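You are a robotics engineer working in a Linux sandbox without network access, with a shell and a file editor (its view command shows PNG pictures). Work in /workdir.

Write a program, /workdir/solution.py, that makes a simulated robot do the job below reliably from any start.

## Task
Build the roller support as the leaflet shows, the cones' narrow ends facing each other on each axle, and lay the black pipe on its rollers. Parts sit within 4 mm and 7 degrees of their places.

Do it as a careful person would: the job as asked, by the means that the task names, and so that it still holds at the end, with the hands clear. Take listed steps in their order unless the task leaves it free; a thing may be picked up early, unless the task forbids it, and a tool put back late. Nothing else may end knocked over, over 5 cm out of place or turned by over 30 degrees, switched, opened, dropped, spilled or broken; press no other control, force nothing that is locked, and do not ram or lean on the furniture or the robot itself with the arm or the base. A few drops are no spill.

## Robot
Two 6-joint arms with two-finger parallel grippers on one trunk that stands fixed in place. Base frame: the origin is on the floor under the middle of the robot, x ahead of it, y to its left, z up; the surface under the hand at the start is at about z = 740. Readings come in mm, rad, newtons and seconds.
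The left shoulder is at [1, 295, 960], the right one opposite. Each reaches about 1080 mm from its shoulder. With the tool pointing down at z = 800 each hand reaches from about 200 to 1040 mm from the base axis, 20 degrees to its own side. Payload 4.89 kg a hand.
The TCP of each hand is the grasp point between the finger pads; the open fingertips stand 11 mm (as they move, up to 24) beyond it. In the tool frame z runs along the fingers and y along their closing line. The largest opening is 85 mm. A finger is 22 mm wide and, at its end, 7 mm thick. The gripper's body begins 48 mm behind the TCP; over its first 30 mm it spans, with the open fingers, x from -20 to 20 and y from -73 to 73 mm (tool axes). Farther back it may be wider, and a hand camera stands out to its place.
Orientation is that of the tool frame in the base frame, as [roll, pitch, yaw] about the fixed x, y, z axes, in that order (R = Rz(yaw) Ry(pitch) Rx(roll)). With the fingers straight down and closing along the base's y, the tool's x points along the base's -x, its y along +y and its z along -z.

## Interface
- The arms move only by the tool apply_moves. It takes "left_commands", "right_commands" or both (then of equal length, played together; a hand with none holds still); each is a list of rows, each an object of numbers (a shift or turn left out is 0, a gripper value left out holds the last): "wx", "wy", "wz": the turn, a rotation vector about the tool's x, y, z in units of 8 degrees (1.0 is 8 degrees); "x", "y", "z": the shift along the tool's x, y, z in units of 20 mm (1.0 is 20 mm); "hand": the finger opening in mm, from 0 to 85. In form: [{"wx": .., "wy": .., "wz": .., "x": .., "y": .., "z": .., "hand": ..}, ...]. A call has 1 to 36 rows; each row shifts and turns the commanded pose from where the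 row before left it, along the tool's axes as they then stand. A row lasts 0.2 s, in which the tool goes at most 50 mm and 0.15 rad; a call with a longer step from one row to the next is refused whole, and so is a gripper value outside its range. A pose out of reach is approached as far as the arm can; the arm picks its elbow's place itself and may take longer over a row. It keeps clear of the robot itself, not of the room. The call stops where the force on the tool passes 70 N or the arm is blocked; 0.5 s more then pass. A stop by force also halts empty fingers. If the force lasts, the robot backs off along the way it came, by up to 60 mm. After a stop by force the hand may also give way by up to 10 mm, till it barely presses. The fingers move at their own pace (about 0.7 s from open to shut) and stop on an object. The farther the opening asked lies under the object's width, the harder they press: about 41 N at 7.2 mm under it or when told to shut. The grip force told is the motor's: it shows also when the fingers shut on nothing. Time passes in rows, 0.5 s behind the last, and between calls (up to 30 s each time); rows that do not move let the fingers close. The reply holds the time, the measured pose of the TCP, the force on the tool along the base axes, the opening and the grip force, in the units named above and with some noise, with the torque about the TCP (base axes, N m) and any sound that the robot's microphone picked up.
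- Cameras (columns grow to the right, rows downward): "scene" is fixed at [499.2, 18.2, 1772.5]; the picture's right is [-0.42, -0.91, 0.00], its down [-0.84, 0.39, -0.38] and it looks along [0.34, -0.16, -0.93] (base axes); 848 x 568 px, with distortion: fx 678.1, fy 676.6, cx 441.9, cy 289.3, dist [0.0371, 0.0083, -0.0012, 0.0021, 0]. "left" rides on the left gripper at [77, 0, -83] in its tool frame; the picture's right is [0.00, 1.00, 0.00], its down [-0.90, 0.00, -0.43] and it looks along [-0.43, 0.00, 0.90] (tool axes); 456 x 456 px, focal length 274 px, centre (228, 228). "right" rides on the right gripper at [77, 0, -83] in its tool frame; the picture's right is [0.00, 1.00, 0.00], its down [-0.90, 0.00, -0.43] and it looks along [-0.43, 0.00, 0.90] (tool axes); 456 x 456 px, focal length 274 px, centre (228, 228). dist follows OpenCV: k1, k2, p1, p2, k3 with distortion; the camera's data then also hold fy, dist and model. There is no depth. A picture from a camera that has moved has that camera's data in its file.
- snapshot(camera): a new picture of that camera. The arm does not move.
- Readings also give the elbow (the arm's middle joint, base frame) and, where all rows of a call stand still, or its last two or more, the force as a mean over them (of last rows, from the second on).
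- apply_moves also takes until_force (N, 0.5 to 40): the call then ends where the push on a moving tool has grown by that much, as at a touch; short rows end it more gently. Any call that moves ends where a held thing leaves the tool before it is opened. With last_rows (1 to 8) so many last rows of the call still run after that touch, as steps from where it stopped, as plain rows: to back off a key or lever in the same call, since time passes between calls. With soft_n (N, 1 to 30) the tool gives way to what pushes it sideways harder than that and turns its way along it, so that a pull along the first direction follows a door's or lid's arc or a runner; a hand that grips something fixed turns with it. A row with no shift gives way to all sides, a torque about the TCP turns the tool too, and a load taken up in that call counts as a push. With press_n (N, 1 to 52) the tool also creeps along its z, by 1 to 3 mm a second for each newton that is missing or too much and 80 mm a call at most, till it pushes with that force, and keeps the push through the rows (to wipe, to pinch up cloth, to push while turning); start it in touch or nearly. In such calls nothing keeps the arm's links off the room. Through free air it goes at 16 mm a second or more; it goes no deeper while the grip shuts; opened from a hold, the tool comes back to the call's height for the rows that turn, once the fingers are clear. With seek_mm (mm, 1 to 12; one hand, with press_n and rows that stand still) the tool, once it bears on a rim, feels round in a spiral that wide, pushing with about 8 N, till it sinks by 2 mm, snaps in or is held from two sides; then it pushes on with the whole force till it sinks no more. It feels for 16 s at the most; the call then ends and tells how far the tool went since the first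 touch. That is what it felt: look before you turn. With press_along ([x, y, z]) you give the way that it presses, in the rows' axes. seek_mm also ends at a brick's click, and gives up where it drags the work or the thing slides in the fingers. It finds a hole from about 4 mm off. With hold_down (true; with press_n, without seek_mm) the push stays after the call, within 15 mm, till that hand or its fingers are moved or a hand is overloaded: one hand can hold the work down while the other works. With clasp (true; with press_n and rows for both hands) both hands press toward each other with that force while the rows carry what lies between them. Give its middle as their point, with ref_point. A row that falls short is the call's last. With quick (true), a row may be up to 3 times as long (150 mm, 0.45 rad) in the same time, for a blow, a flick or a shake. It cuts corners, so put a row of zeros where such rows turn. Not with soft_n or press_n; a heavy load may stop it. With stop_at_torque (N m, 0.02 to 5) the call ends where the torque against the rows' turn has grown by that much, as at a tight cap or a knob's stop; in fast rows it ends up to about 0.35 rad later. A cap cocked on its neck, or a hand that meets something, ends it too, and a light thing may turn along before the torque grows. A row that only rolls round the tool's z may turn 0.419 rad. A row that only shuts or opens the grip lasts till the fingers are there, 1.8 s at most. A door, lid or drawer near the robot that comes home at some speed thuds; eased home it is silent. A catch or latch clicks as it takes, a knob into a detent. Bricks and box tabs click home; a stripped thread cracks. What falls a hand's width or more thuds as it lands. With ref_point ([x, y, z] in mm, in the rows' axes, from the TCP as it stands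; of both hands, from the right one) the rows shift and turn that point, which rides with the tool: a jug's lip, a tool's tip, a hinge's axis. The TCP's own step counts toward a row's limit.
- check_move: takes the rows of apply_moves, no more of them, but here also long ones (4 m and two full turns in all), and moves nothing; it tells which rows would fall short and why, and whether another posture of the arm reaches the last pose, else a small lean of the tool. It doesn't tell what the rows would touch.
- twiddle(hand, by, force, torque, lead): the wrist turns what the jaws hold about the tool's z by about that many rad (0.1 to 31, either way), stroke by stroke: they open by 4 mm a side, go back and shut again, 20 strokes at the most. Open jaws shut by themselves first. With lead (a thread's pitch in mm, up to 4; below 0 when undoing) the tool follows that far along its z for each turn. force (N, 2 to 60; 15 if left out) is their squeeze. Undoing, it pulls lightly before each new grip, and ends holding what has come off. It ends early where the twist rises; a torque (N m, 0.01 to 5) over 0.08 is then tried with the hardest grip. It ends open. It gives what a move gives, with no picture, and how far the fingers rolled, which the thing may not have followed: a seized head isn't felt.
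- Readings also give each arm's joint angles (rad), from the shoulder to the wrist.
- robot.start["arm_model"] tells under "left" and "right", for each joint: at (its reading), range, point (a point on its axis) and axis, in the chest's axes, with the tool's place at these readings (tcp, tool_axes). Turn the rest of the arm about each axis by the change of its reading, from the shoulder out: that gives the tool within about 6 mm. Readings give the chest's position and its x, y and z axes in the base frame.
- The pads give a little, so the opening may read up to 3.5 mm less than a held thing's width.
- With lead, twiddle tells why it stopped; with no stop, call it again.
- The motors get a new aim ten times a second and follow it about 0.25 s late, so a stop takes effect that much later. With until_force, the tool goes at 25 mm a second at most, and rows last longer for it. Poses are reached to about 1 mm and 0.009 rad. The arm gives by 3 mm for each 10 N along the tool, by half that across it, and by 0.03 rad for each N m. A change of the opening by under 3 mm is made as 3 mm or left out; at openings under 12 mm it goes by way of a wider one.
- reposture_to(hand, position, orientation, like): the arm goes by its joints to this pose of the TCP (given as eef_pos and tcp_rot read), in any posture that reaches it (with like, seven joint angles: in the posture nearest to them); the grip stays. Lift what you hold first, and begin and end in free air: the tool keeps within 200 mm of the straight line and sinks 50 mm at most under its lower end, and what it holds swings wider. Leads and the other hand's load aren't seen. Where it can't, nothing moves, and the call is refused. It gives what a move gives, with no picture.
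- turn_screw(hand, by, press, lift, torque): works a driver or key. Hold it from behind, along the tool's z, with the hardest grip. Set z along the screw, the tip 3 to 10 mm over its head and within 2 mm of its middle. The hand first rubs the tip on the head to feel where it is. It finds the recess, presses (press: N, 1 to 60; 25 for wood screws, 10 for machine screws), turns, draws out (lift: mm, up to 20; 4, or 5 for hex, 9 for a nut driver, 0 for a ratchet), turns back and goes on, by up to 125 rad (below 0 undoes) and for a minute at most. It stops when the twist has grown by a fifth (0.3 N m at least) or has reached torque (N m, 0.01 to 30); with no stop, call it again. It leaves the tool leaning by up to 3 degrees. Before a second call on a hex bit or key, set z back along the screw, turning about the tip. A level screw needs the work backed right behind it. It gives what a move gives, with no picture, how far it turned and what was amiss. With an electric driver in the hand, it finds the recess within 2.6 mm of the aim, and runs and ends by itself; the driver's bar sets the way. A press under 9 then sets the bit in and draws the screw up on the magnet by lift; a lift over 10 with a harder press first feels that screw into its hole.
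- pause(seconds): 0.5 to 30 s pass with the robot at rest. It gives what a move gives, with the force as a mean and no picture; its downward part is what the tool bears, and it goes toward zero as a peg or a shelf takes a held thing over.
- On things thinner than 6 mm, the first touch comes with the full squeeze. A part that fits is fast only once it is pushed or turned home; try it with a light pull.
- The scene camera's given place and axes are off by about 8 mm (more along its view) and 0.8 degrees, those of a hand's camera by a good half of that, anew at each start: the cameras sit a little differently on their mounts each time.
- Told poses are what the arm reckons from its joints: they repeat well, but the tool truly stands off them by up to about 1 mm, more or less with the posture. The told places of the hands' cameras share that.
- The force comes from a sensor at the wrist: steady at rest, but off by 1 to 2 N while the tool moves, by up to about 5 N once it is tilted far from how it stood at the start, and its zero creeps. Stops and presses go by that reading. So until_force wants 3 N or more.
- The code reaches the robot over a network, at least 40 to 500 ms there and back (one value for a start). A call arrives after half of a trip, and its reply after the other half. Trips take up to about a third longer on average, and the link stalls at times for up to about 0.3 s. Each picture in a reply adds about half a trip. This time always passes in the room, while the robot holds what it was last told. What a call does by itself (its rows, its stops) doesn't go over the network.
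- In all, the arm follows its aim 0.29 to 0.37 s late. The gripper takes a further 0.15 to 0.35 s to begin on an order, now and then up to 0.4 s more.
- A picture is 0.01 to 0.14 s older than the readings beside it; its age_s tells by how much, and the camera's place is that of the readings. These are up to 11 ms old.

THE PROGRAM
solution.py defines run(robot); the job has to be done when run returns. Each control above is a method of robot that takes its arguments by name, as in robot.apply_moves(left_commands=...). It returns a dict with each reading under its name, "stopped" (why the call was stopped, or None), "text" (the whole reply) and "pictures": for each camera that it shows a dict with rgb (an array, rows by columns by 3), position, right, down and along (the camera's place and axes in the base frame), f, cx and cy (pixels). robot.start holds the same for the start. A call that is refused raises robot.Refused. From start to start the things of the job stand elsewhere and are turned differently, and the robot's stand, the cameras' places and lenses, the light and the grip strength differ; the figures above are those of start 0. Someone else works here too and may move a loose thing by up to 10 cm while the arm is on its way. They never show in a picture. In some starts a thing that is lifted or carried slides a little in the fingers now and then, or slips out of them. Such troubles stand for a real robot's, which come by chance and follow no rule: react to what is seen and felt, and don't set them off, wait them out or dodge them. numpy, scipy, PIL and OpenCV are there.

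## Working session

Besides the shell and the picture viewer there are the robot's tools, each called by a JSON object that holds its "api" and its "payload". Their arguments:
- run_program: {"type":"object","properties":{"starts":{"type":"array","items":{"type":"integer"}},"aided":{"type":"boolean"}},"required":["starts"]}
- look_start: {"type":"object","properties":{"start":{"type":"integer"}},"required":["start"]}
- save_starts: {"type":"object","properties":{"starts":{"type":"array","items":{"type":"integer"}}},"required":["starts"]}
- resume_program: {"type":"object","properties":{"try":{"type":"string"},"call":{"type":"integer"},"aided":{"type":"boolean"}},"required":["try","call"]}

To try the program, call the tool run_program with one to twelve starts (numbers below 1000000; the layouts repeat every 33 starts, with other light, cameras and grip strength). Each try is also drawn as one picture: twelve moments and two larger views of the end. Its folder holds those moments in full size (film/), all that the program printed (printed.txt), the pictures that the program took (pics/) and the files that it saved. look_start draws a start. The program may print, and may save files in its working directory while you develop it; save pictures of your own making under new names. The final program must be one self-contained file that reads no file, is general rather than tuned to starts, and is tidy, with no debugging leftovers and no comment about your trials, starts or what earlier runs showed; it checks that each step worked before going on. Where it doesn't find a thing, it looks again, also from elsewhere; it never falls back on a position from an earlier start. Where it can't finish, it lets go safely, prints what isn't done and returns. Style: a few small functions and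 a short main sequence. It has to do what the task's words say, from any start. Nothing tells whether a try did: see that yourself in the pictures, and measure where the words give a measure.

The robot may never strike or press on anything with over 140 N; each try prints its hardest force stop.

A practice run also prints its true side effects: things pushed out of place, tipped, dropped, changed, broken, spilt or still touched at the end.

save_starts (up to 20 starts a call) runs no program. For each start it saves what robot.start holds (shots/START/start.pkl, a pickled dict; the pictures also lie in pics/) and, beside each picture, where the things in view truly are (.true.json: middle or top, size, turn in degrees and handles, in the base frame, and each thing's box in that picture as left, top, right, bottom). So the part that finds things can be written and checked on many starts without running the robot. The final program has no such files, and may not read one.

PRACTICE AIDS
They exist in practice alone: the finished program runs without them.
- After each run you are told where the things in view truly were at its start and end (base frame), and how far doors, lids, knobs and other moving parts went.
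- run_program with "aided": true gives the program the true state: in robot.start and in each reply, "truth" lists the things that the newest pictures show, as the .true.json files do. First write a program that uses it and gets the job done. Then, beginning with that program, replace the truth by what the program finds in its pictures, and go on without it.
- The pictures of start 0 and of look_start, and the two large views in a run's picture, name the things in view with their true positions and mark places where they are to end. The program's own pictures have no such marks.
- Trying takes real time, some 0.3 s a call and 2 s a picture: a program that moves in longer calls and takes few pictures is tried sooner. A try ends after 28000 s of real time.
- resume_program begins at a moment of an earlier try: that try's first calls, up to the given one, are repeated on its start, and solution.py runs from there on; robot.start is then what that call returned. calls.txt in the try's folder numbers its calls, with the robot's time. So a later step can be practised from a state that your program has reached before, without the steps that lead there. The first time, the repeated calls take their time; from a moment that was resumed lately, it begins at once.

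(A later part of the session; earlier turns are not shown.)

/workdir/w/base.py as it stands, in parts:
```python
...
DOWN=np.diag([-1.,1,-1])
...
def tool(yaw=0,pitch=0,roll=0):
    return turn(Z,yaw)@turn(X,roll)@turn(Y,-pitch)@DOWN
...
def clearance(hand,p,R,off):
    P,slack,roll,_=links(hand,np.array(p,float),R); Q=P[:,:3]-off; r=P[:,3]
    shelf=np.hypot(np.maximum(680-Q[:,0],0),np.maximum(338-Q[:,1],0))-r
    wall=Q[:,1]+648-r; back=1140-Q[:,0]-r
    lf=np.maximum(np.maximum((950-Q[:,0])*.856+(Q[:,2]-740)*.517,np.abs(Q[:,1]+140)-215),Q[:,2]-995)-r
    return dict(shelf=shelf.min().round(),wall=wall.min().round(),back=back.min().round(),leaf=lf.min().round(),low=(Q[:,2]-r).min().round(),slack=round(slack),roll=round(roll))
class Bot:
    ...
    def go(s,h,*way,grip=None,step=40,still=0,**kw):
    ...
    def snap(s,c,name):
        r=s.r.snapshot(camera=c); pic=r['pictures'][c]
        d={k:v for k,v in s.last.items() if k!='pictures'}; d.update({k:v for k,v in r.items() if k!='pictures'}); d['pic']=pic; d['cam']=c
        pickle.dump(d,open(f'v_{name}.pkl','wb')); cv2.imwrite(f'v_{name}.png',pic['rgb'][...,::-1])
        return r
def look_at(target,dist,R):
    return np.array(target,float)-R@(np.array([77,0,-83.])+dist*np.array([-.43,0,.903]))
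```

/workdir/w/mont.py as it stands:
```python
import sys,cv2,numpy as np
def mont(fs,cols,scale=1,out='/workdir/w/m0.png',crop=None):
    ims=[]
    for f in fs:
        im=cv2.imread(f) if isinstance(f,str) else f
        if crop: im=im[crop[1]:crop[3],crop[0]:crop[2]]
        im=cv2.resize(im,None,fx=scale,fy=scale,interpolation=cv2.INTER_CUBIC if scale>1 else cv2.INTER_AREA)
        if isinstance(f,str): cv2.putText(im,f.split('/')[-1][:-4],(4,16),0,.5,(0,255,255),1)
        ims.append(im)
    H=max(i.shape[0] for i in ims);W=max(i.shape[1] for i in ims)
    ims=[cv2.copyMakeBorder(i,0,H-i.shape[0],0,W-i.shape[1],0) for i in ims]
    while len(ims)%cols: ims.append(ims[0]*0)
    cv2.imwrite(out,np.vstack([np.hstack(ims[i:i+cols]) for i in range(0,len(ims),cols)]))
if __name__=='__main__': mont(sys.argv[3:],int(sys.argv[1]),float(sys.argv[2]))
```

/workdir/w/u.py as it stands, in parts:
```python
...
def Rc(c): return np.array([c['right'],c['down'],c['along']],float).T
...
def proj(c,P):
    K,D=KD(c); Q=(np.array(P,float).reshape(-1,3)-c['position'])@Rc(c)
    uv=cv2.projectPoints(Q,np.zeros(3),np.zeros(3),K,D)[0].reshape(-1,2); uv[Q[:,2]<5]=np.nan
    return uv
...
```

View /workdir/w/m0.png

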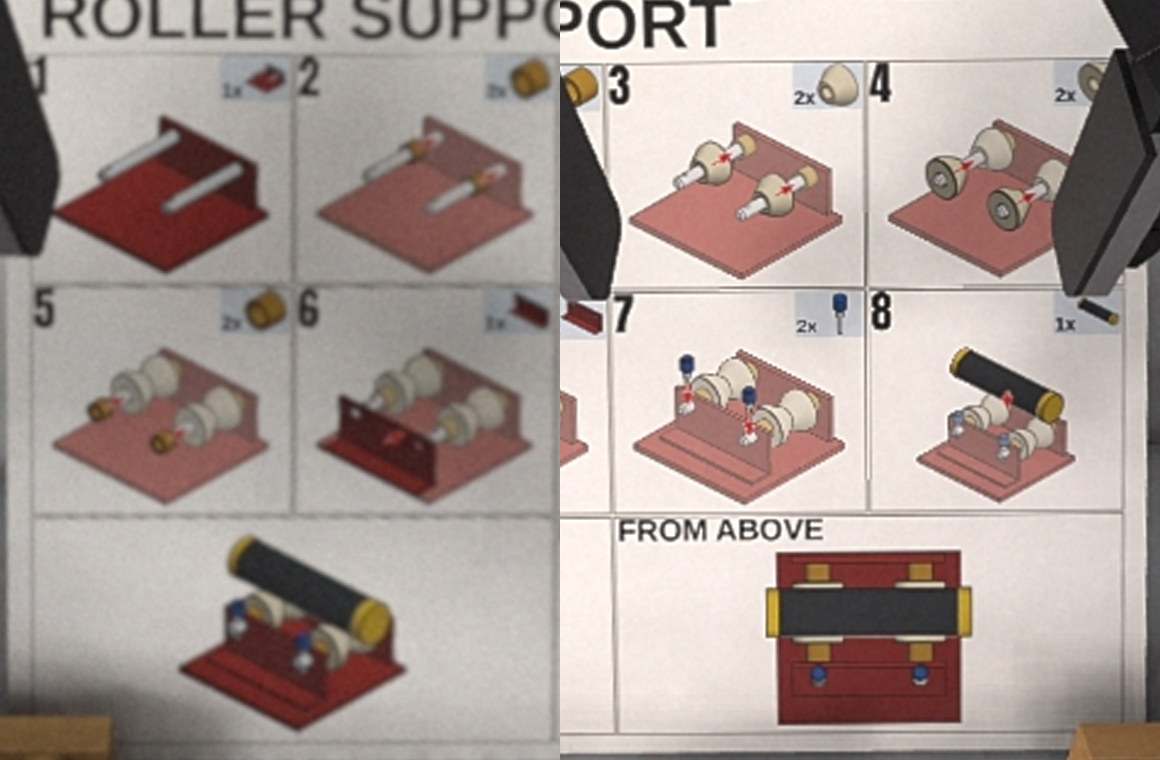

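View /workdir/w/m1.png

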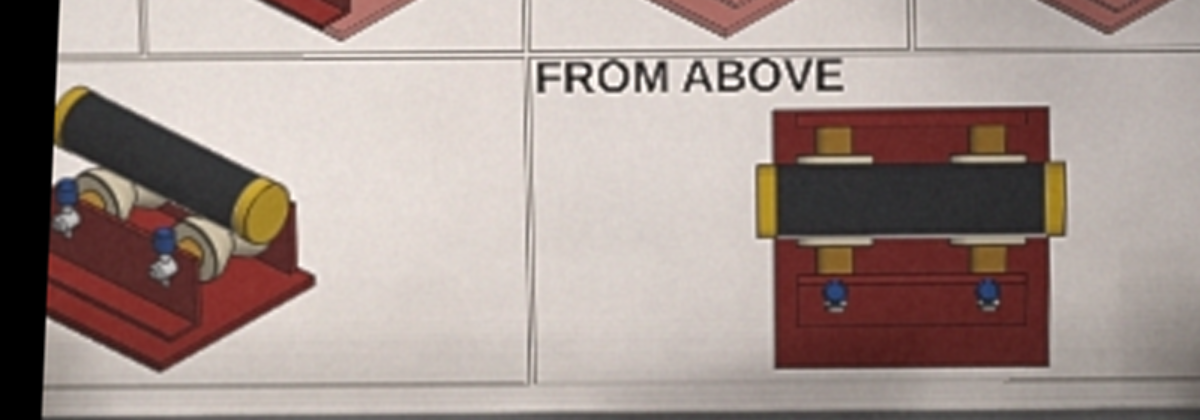

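```bash
cd /workdir/w; cat > dims.py <<'EOF'
from u import *
from scipy.spatial.transform import Rotation as Rot
from scipy.ndimage import map_coordinates
from scipy.optimize import least_squares
from mont import mont
import itertools
def load(run,n): return pickle.load(open(f'/workdir/runs/{run}/v_{n}.pkl','rb'))
def box(x,y,z): return np.array(list(itertools.product(x,y,z)),float)
def lathe(prof,n=48,ph=0):
    a=np.arange(n)*2*np.pi/n+ph
    return np.vstack([np.c_[np.full(n,s),r*np.cos(a),r*np.sin(a)] for s,r in prof])
def pj(c,P,cal):
    Q=((P-c['position'])@Rc(c)-cal[3:6])@Rot.from_rotvec(np.radians(cal[:3])).as_matrix()
    return Q[:,:2]/Q[:,2:]*c['f']*(1+(cal[6] if len(cal)>6 else 0)/100)+[c['cx']-.5,c['cy']-.5]
def calcam(c,cal):
    c=dict(c);R=Rc(c);c['position']=np.array(c['position'])+R@cal[3:6];R=R@Rot.from_rotvec(np.radians(cal[:3])).as_matrix()
    c['right'],c['down'],c['along']=R.T;c['cx']-=.5;c['cy']-=.5;return c
def samples(c,pieces,cal):
    lab=np.zeros((456*2,456*2),np.uint8);H=[]
    for k,(l,V) in enumerate(pieces):
        uv=pj(c,V,cal);h=cv2.convexHull(uv.astype(np.float32),returnPoints=False)[:,0];H.append((uv,h))
        cv2.fillConvexPoly(lab,np.round((uv[h]*2+.5)*16).astype(np.int32),l,shift=4)
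    S=[]
    for k,(uv,h) in enumerate(H):
        hh=np.r_[h,h[0]];L=np.r_[0,np.cumsum(np.linalg.norm(np.diff(uv[hh],axis=0),axis=1))]
        for s in np.arange(.3,L[-1],2.):
            e=np.searchsorted(L,s)-1;t=(s-L[e])/(L[e+1]-L[e]);i,j=hh[e],hh[e+1]
            p=uv[i]*(1-t)+uv[j]*t;d=(uv[j]-uv[i])/(L[e+1]-L[e]);n=np.array([d[1],-d[0]])
            if p.min()<6 or p.max()>449: continue
            g=lambda q:lab[int(q[1]*2+1),int(q[0]*2+1)]
            l=pieces[k][0]
            if g(p-1.5*n)==l and g(p+1.5*n)!=l and g(p+3*n)==g(p+1.5*n): S.append((k,i,j,t,*p,*n))
    return np.array(S)
def measure(c,S,chan,rng):
    im=c['rgb'].astype(np.float32);s=np.arange(-rng-1,rng+1.01,.25)
    pts=S[:,None,4:6]+s[None,:,None]*S[:,None,6:8]
    prof=np.stack([map_coordinates(im[...,k],[pts[...,1],pts[...,0]],order=1,mode='nearest') for k in range(3)],-1)
    from scipy.ndimage import gaussian_filter1d
    g=gaussian_filter1d(prof,3,axis=1,order=1)*4
    g=np.linalg.norm(g,axis=-1) if chan is None else np.abs(g@chan)
    g=g[:,3:-3];s=s[3:-3]
    k=np.clip(g[:,1:-1].argmax(1)+1,1,len(s)-2);r=np.arange(len(S));a,b,d=g[r,k-1],g[r,k],g[r,k+1]
    o=s[k]+.25*np.clip(.5*(a-d)/np.minimum(a-2*b+d,-1e-6),-1,1)
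    lum=prof.max(-1); ok=(b>8)&(b>=a)&(b>=d)&(lum[:,0]>45)&(lum[:,-1]>45)
    return S[:,4:6]+o[:,None]*S[:,6:8],ok
def fit(views,model,p0,free,cal,fitcal,chan,rngs=(10,6,3,2,2),scale=2,crop=None):
    p=dict(p0);cal=np.array(cal,float)
    for rng in rngs:
        D=[]
        for c in views:
            S=samples(c,model(p),cal);q,ok=measure(c,S,chan,rng);D.append((c,S[ok],q[ok]))
        def res(x):
            pp=dict(p);pp.update(zip(free,x));cc=x[len(free):] if fitcal else cal;M=model(pp);out=[]
            st=np.r_[0,np.cumsum([len(v) for _,v in M])];V=np.vstack([v for _,v in M])
            for c,S,q in D:
                uv=pj(c,V,cc);k=st[S[:,0].astype(int)];t=S[:,3:4]
                u=uv[k+S[:,1].astype(int)]*(1-t)+uv[k+S[:,2].astype(int)]*t
                out.append(((u-q)*S[:,6:8]).sum(1))
            out.append((x[:len(free)]-[p0[f] for f in free])*.05)
            if fitcal: out.append(cc*np.array([1,1,1,.1,.1,.1,1])[:len(cc)]*.5)
            return np.concatenate(out)
        x=np.r_[[p[f] for f in free],cal if fitcal else []]
        r=least_squares(res,x,loss='cauchy',f_scale=rng*.15);p.update(zip(free,r.x))
        if fitcal: cal=r.x[len(free):]
    print({f:round(float(p[f]),2) for f in free},'cal',cal,'med',np.median(np.abs(r.fun)).round(3),len(r.fun))
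    ims=[]
    for c,S,q in D:
        im=cv2.resize(c['rgb'][...,::-1].copy(),None,fx=scale,fy=scale,interpolation=cv2.INTER_CUBIC)
        for s in samples(c,model(p),cal): cv2.circle(im,tuple(np.round((s[4:6]+.5)*scale-.5).astype(int).tolist()),0,(0,255,0),-1)
        ims.append(im)
    return p,cal,ims
def place(V,x,y,z,yaw): return V@Rot.from_euler('z',yaw,degrees=True).as_matrix().T+[x,y,z]
def chair(p):
    P=[(1,box((p['back']-170,p['back']),(-90,90),(0,p['hb']))),(1,box((0,p['tw']),(-p['ww'],p['ww']),(p['hb'],p['hw'])))]
    for s in (-1,1):
        P.append((2,lathe([(0,p['ra']),(-p['la']+p['ch'],p['ra']),(-p['la'],p['rt'])])+[0,s*p['sp'],p['ha']]))
        d=lathe([(0,p['rh'])])[:,[1,2,0]];d[:,2]=np.sqrt(p['ra']**2-d[:,1]**2)
        P.append((3,d+[-p['lh'],s*p['sp'],p['ha']]))
    return [(l,place(V,p['x'],p['y'],p['z'],p['yaw'])) for l,V in P]
if __name__=='__main__':
    V=[load('005_start0',n)['pic'] for n in ['c2','c3','c4','c5','c6']]
    p0=dict(x=796+74*.927,y=-180+74*.375,z=740,yaw=22,back=11,hb=8,tw=8,ww=75,hw=69,ra=7,la=122,ch=3,rt=4,sp=50,ha=54,rh=3.2,lh=109)
    p,cal,_=fit(V,chair,p0,['x','y','yaw'],np.zeros(6),1,np.array([1,-1,0.]))
    p,cal,ims=fit(V,chair,p,[k for k in p0],cal,1,np.array([1,-1,0.]),(4,3,2,2))
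    print('centre',place(np.array([[p['back']-85,0,0]]),p['x'],p['y'],p['z'],p['yaw']))
    fit(V,chair,p,[k for k in p0],np.r_[cal,0],1,np.array([1,-1,0.]),(2,2))
    mont([ims[0][200:750,200:750],ims[1][200:750,200:750],ims[4][200:750,300:850]],3)
EOF
python3 dims.py
```

```text
{'x': 864.7, 'y': -152.87, 'yaw': 21.85} cal [ 0.45  0.18  0.22 -1.61  2.02 -9.19] med 0.375 3246
{'x': 865.07, 'y': -152.68, 'z': 743.51, 'yaw': 21.8, 'back': 10.72, 'hb': 4.52, 'tw': 7.62, 'ww': 74.55, 'hw': 64.06, 'ra': 6.56, 'la': 121.18, 'ch': 3.29, 'rt': 4.8, 'sp': 50.36, 'ha': 51.99, 'rh': 2.59, 'lh': 108.74} cal [ 0.53  0.17  0.3  -1.53  2.49 -9.18] med 0.142 3312
centre [[ 796.1  -180.26  743.51]]
{'x': 865.05, 'y': -152.68, 'z': 743.51, 'yaw': 21.8, 'back': 10.74, 'hb': 4.5, 'tw': 7.64, 'ww': 74.55, 'hw': 64.04, 'ra': 6.56, 'la': 121.16, 'ch': 3.3, 'rt': 4.81, 'sp': 50.35, 'ha': 51.98, 'rh': 2.59, 'lh': 108.72} cal [ 0.54  0.17  0.3  -1.53  2.49 -9.18  0.01] med 0.141 3316/workdir/w/dims.py:77: RuntimeWarning: invalid value encountered in sqrt
  d=lathe([(0,p['rh'])])[:,[1,2,0]];d[:,2]=np.sqrt(p['ra']**2-d[:,1]**2)
```

View /workdir/w/m0.png

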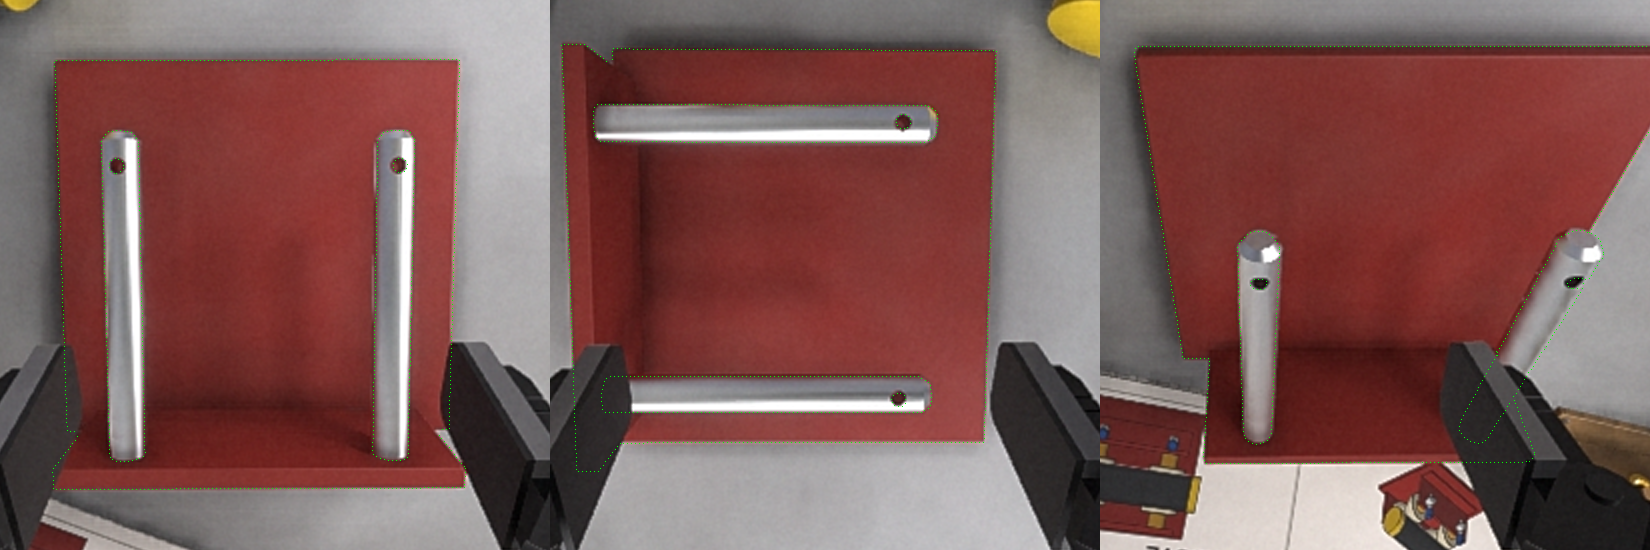

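```bash
cd /workdir; cat > w/e2.py <<'EOF'
def run(robot):
    b=Bot(robot)
    def see(h,name,t,d,R,grip=None):
        p=look_at(t,d,R); c=clearance(h,p,R,np.zeros(3)); print(name,p,{k:int(v) for k,v in c.items()})
        if min(c['shelf'],c['wall'],c['leaf'])<15 or c['slack']<5 or p[2]<815: print('skip'); return
        b.go(h,(p,R),grip=grip,still=1); b.snap(h,name)
    b.go('left',((450,200,1030),DOWN))
    b.go('right',((600,-200,1000),tool(90)))
    Rl=tool(-90,64.5)
    b.go('left',((500,150,1050),tool(-90)),(look_at((600,-200,1060),230,Rl),Rl),still=1)
    for w in (85,60,36,24,5):
        b.go('right',(None,None),grip=w,still=5); b.snap('left',f'g{w}')
    b.go('right',(None,DOWN),grip=36,still=3); b.snap('left','gside')
    b.go('left',(look_at((550,-250,1150),420,Rl),Rl),still=1); b.snap('left','arm')
    b.go('left',((500,150,1050),tool(-90)),((450,200,1030),DOWN))
    b.go('right',((650,-100,950),DOWN),grip=85)
    see('right','k1',(755,119,770),190,tool(36,15))
    see('right','k2',(755,119,770),170,tool(36,40))
    see('right','k3',(755,119,770),190,tool(126,0,-20))
    see('right','n1',(690,250,780),170,tool(70,35))
    see('right','n2',(690,250,780),200,tool(45,20))
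    see('right','post',(700,360,900),300,tool(60,50))
    b.go('right',((650,-100,950),DOWN))
    see('right','r1',(885,-355,794),170,tool(0,40))
    see('right','r2',(885,-355,794),150,tool(-90,0))
    b.go('right',((550,-400,1000),DOWN))
EOF
cat w/base.py w/e2.py > solution.py
```

```text
(no output)
```

{"api": "run_program", "payload": {"starts": [0]}}

```text
start 0: the program ran to its end; ended at 61 s after 37 calls; force stops 0; side effects: none; picture: runs/006_start0/film.png
truly, at the start (base frame, mm): roller chair middle [796.0, -180.0, 774.0], turned -68.0 degrees; spacer sleeve middle [888.0, 247.0, 794.0], turned -90.0 degrees; cone roller middle [881.0, 185.0, 794.0], turned -90.0 degrees; cone roller middle [881.0, 105.0, 794.0], turned -90.0 degrees; spacer sleeve middle [888.0, 43.0, 794.0], turned -90.0 degrees; linch pin middle [690.0, 250.0, 774.0], turned -90.0 degrees; spacer sleeve middle [888.0, -323.0, 794.0], turned -90.0 degrees; cone roller middle [881.0, -385.0, 794.0], turned -90.0 degrees; cone roller middle [881.0, -465.0, 794.0], turned -90.0 degrees; spacer sleeve middle [888.0, -527.0, 794.0], turned -90.0 degrees; linch pin middle [750.0, 250.0, 774.0], turned -90.0 degrees; front cheek middle [755.0, 119.0, 769.0], turned 126.0 degrees; heating pipe middle [716.0, -410.0, 770.0], turned -180.0 degrees
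truly, at the end (base frame, mm): roller chair middle [796.0, -180.0, 774.0], turned -68.0 degrees; spacer sleeve middle [888.0, 247.0, 794.0], turned -90.0 degrees; cone roller middle [881.0, 185.0, 794.0], turned -90.0 degrees; cone roller middle [881.0, 105.0, 794.0], turned -90.0 degrees; spacer sleeve middle [888.0, 43.0, 794.0], turned -90.0 degrees; linch pin middle [690.0, 250.0, 774.0], turned -90.0 degrees; spacer sleeve middle [888.0, -323.0, 794.0], turned -90.0 degrees; cone roller middle [881.0, -385.0, 794.0], turned -90.0 degrees; cone roller middle [881.0, -465.0, 794.0], turned -90.0 degrees; spacer sleeve middle [888.0, -527.0, 794.0], turned -90.0 degrees; linch pin middle [750.0, 250.0, 774.0], turned -90.0 degrees; front cheek middle [733.0, 25.0, 769.0], turned 124.0 degrees; heating pipe middle [716.0, -410.0, 770.0], turned -180.0 degrees
, -0.2] T [0.09, 0.05, 0.01] w 85.1 0.1 []
right 4 t 34.5 at [650.  -99.5 949.8] err [ 0.   0.5 -0.2] [-0.03  0.11 -0.09] F [0.2, -0.1, -0.2] T [-0.01, 0.04, 0.01] w 85.1 0.0 []
k1 [732.78 102.86 854.34] {'shelf': 178, 'wall': 339, 'back': 366, 'leaf': 238, 'low': 893, 'slack': 128, 'roll': -8}
right 7 t 36.6 at [733.  103.3 855. ] err [0.22 0.44 0.66] [ 0.07 -0.25  0.16] F [-0.4, -0.4, 0.5] T [0.02, -0.03, 0.01] w 85.1 0.1 []
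k2 [720.75  94.12 826.52] {'shelf': 203, 'wall': 331, 'back': 398, 'leaf': 244, 'low': 821, 'slack': 225, 'roll': -7}
right 5 t 38.5 at [720.9  93.2 826.6] err [ 0.15 -0.92  0.08] [-0.08  0.23 -0.04] F [-0.5, -0.4, 0.7] T [-0.05, -0.01, 0.02] w 85.1 0.2 []
k3 [733.26  97.39 853.23] {'shelf': 201, 'wall': 332, 'back': 359, 'leaf': 242, 'low': 872, 'slack': 151, 'roll': -98}
right 13 t 42.0 at [732.9  97.6 852.8] err [-0.36  0.21 -0.43] [0.16 0.08 0.03] F [-0.2, -0.7, 0.0] T [0.04, -0.01, 0.0] w 85.1 0.2 []
n1 [677.26 215.   840.  ] {'shelf': 130, 'wall': 361, 'back': 401, 'leaf': 256, 'low': 845, 'slack': 155, 'roll': -33}
right 9 t 44.6 at [677.9 215.5 840.8] err [0.64 0.5  0.8 ] [ 0.11 -0.22 -0.24] F [-0.9, -1.2, 0.0] T [0.11, -0.08, -0.05] w 85.1 0.1 []
n2 [660.42 220.42 868.64] {'shelf': 97, 'wall': 385, 'back': 434, 'leaf': 303, 'low': 905, 'slack': 120, 'roll': -7}
right 5 t 46.5 at [660.1 220.5 868. ] err [-0.32  0.08 -0.64] [-0.14 -0.13  0.23] F [-0.5, -0.8, -0.1] T [0.07, -0.07, 0.01] w 85.1 0.0 []
post [611.32 206.4  980.95] {'shelf': 175, 'wall': 326, 'back': 483, 'leaf': 393, 'low': 953, 'slack': 236, 'roll': -18}
right 6 t 48.6 at [611.6 206.3 980.7] err [ 0.28 -0.1  -0.25] [ 0.04 -0.09 -0.33] F [0.1, -2.0, -0.7] T [0.21, -0.01, 0.09] w 85.1 0.0 []
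right 10 t 51.5 at [650.8 -99.7 950.6] err [0.8 0.3 0.6] [0.21 0.11 0.09] F [1.0, 0.1, 0.4] T [-0.02, 0.17, 0.01] w 85.1 0.1 []
r1 [ 842.66 -355.    850.52] {'shelf': 616, 'wall': 107, 'back': 314, 'leaf': 187, 'low': 845, 'slack': 278, 'roll': -5}
right 10 t 54.2 at [ 843.  -355.9  851.5] err [ 0.34 -0.9   0.98] [-0.16  0.01  0.19] F [0.1, -0.6, 0.6] T [-0.01, 0.03, 0.06] w 85.1 0.1 []
r2 [ 885.   -367.5   846.45] {'shelf': 596, 'wall': 96, 'back': 178, 'leaf': 74, 'low': 887, 'slack': 90, 'roll': 84}
right 14 t 57.9 at [ 885.3 -367.1  845.7] err [ 0.3   0.4  -0.75] [-0.29 -0.03 -0.22] F [0.1, 0.0, -0.4] T [-0.01, 0.05, 0.01] w 85.1 0.0 []
right 12 t 61.2 at [ 549.9 -401.7 1000.2] err [-0.1 -1.7  0.2] [ 0.09 -0.   -0.03] F [-0.3, -0.7, -0.3] T [0.09, -0.01, 0.0] w 85.1 0.0 []
```

```bash
cd /workdir/runs/006_start0; python3 ../../w/mont.py 4 1 v_g85.png v_g60.png v_g36.png v_g24.png v_g5.png v_gside.png v_arm.png v_post.png v_k?.png v_n?.png v_r?.png
```

```text
(no output)
```

View /workdir/w/m0.png

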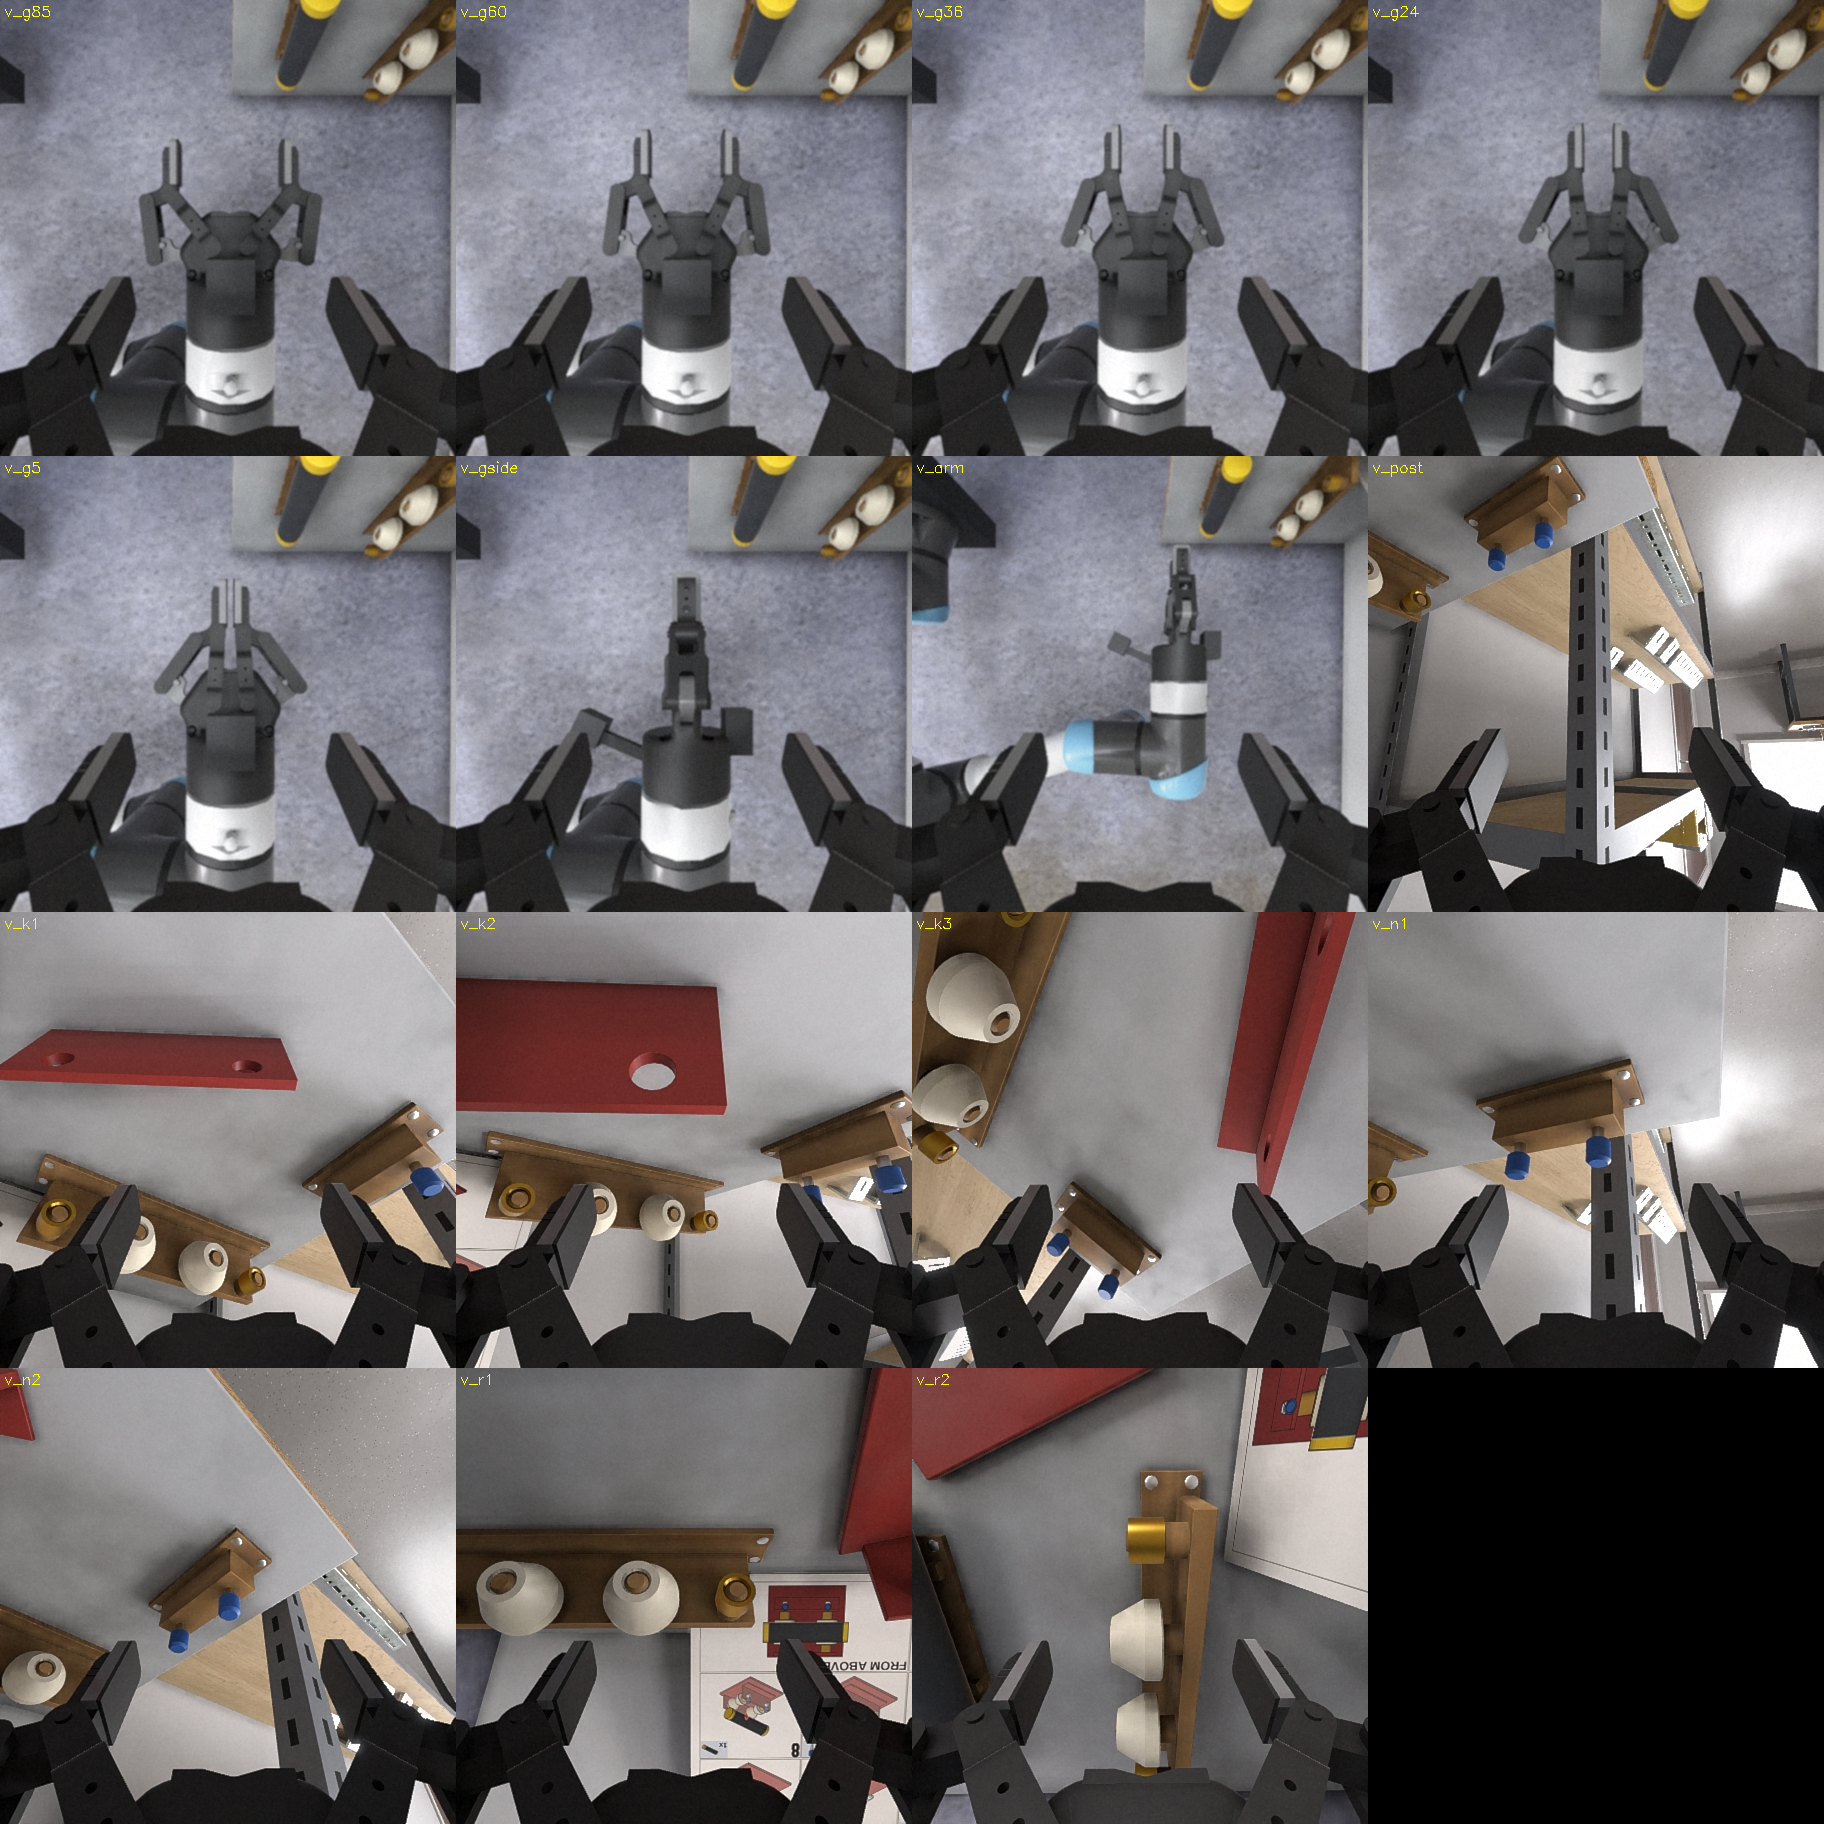

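```bash
cd /workdir/w; cat > d2.py <<'EOF'
from dims import *
cal=np.array([0.53,0.17,0.3,-1.53,2.49,-9.18])
R='006_start0'
def rect(c,o,e1,e2,W,H,s=3,grid=10):
    a,b=np.meshgrid(np.arange(W[0],W[1],1/s),np.arange(H[0],H[1],1/s))
    P=np.array(o)+a[...,None]*np.array(e1)+b[...,None]*np.array(e2)
    uv=proj(c,P).reshape(*a.shape,2).astype(np.float32)
    im=cv2.remap(c['rgb'][...,::-1].copy(),uv[...,0],uv[...,1],cv2.INTER_CUBIC);o=im.copy()
    for x in range(W[0],W[1],grid):
        cv2.line(o,(int((x-W[0])*s),0),(int((x-W[0])*s),9999),(0,255,255) if x%50==0 else (0,200,0),1)
    for y in range(H[0],H[1],grid):
        cv2.line(o,(0,int((y-H[0])*s)),(9999,int((y-H[0])*s)),(0,255,255) if y%50==0 else (0,200,0),1)
    im=cv2.addWeighted(im,.7,o,.3,0)
    for x in range(W[0],W[1],grid*2): cv2.putText(im,str(x),(int((x-W[0])*s),10),0,.35,(0,0,255),1)
    for y in range(H[0],H[1],grid*2): cv2.putText(im,str(y),(0,int((y-H[0])*s)),0,.35,(0,0,255),1)
    return im
if __name__=='__main__':
    ims=[]
    for n in ['g60','g36','gside']:
        d=load(R,n);ims.append(rect(d['pic'],d['right_eef_pos'],(1,0,0),(0,0,1),(-120,80) if n=='gside' else (-80,80),(-40,150)))
    mont(ims,3)
    C=lambda n,r=R:calcam(load(r,n)['pic'],cal)
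    def az(obs):
        A=[];b=[]
        for c,uv in obs:
            d=ray(c,uv)[0];n=np.array([-d[1],d[0]]);n/=np.linalg.norm(n);A.append(n);b.append(n@np.array(c['position'])[:2])
        return np.linalg.lstsq(np.array(A),np.array(b),rcond=None)[0]
    for n,us,v in [('post',(1568-1368,1597-1368,1614-1368),800-456),('n1',(1591-1368,1631-1368,1648-1368),1280-912),('n2',(281,330,345),1750-1368)]:
        c=C(n);print(n,c['position'],[np.degrees(np.arctan2(*ray(c,(u,v))[0][1::-1])).round(1) for u in us],[ (c['position']+ray(c,(u,v))[0]*(340-c['position'][1])/ray(c,(u,v))[0][1]).round() for u in us])
    print('table corner',onz(C('n1'),[(1720-1368,1116-912)],740),onz(C('n2'),[(357,1553-1368)],740))
    def rackm(p):
        P=[]
        for y in (p['y1'],p['y1']-80):
            P.append((1,lathe([(0,p['R']),(-p['band'],p['R']),(-p['L'],p['r'])])+[p['x'],y,p['z']]))
        return P
    V=[load(R,n)['pic'] for n in ['r1','r2']]+[load('005_start0',n)['pic'] for n in ['r2','r3','r4']]
    p0=dict(x=896,y1=-385,z=794,R=25,band=10,L=30,r=14)
    p,_,i1=fit(V,rackm,p0,list(p0),cal,0,np.array([0,0,1.]),(5,3,2,2))
    def sl(p): return [(1,lathe([(0,p['R']),(-p['L'],p['R'])])+[p['x'],p['y'],p['z']])]
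    p0=dict(x=897,y=-323,z=794,R=12,L=18)
    p,_,i2=fit(V,sl,p0,list(p0),cal,0,np.array([1,0,-1.]),(4,3,2,2))
    def ck(p):
        P=[(1,box((-p['f'],0),(-p['w'],p['w']),(0,p['hf']))),(1,box((-p['t'],0),(-p['w'],p['w']),(0,p['h'])))]
        return [(l,place(V,p['x'],p['y'],740,p['yaw'])) for l,V in P]
    p0=dict(x=733-17*np.cos(np.radians(34)),y=25-17*np.sin(np.radians(34)),yaw=214,f=34,w=75,hf=5,t=6,h=59)
    p,_,i3=fit([load(R,n)['pic'] for n in ['k1','k2','k3']],ck,p0,list(p0),cal,0,np.array([1,-1,0.]),(8,4,3,2,2))
    ex=Rot.from_euler('z',p['yaw'],degrees=True).as_matrix()
    ims=[rect(C('k2'),(p['x'],p['y'],740),ex[:,1],(0,0,1),(-80,-20),(0,70),6),
     rect(C('n1'),(690,250,740),(-.94,.34,0),(0,0,1),(-20,20),(0,70),6),
     rect(C('r1'),(866,-385,794),(0,1,0),(0,0,1),(-30,30),(-30,40),6),
     rect(C('r1'),(879,-323,794),(0,1,0),(0,0,1),(-30,30),(-30,40),6),
     rect(C('r1'),(909,-323,794),(0,1,0),(0,0,1),(-30,30),(-30,40),6),
     rect(C('r2'),(900,-350,794),(1,0,0),(0,-1,0),(-40,30),(-50,20),6)]
    mont(ims,3,out='m1.png')
EOF
python3 d2.py
```

```text
post [551.76 100.6  979.62] [np.float64(54.5), np.float64(60.1), np.float64(63.4)] [array([ 723.,  340., 1020.]), array([ 689.,  340., 1018.]), array([ 672.,  340., 1017.])]
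n1 [638.78 104.62 870.48] [np.float64(69.0), np.float64(76.4), np.float64(79.5)] [array([729., 340., 858.]), array([696., 340., 859.]), array([682., 340., 859.])]
n2 [586.79 144.35 927.63] [np.float64(55.2), np.float64(63.9), np.float64(66.4)] [array([723., 340., 862.]), array([683., 340., 870.]), array([672., 340., 872.])]
table corner [[605.75 317.11 740.  ]] [[605.97 317.78 740.  ]]
{'x': 896.26, 'y1': -385.43, 'z': 794.27, 'R': 25.0, 'band': 9.7, 'L': 29.62, 'r': 13.91} cal [ 0.53  0.17  0.3  -1.53  2.49 -9.18] med 0.196 895
{'x': 896.47, 'y': -323.66, 'z': 794.64, 'R': 11.5, 'L': 18.02} cal [ 0.53  0.17  0.3  -1.53  2.49 -9.18] med 0.293 304
{'x': 688.72, 'y': 63.09, 'yaw': 213.71, 'f': 32.93, 'w': 18.53, 'hf': 3.46, 't': -0.01, 'h': 62.06} cal [ 0.53  0.17  0.3  -1.53  2.49 -9.18] med 0.086 288
```

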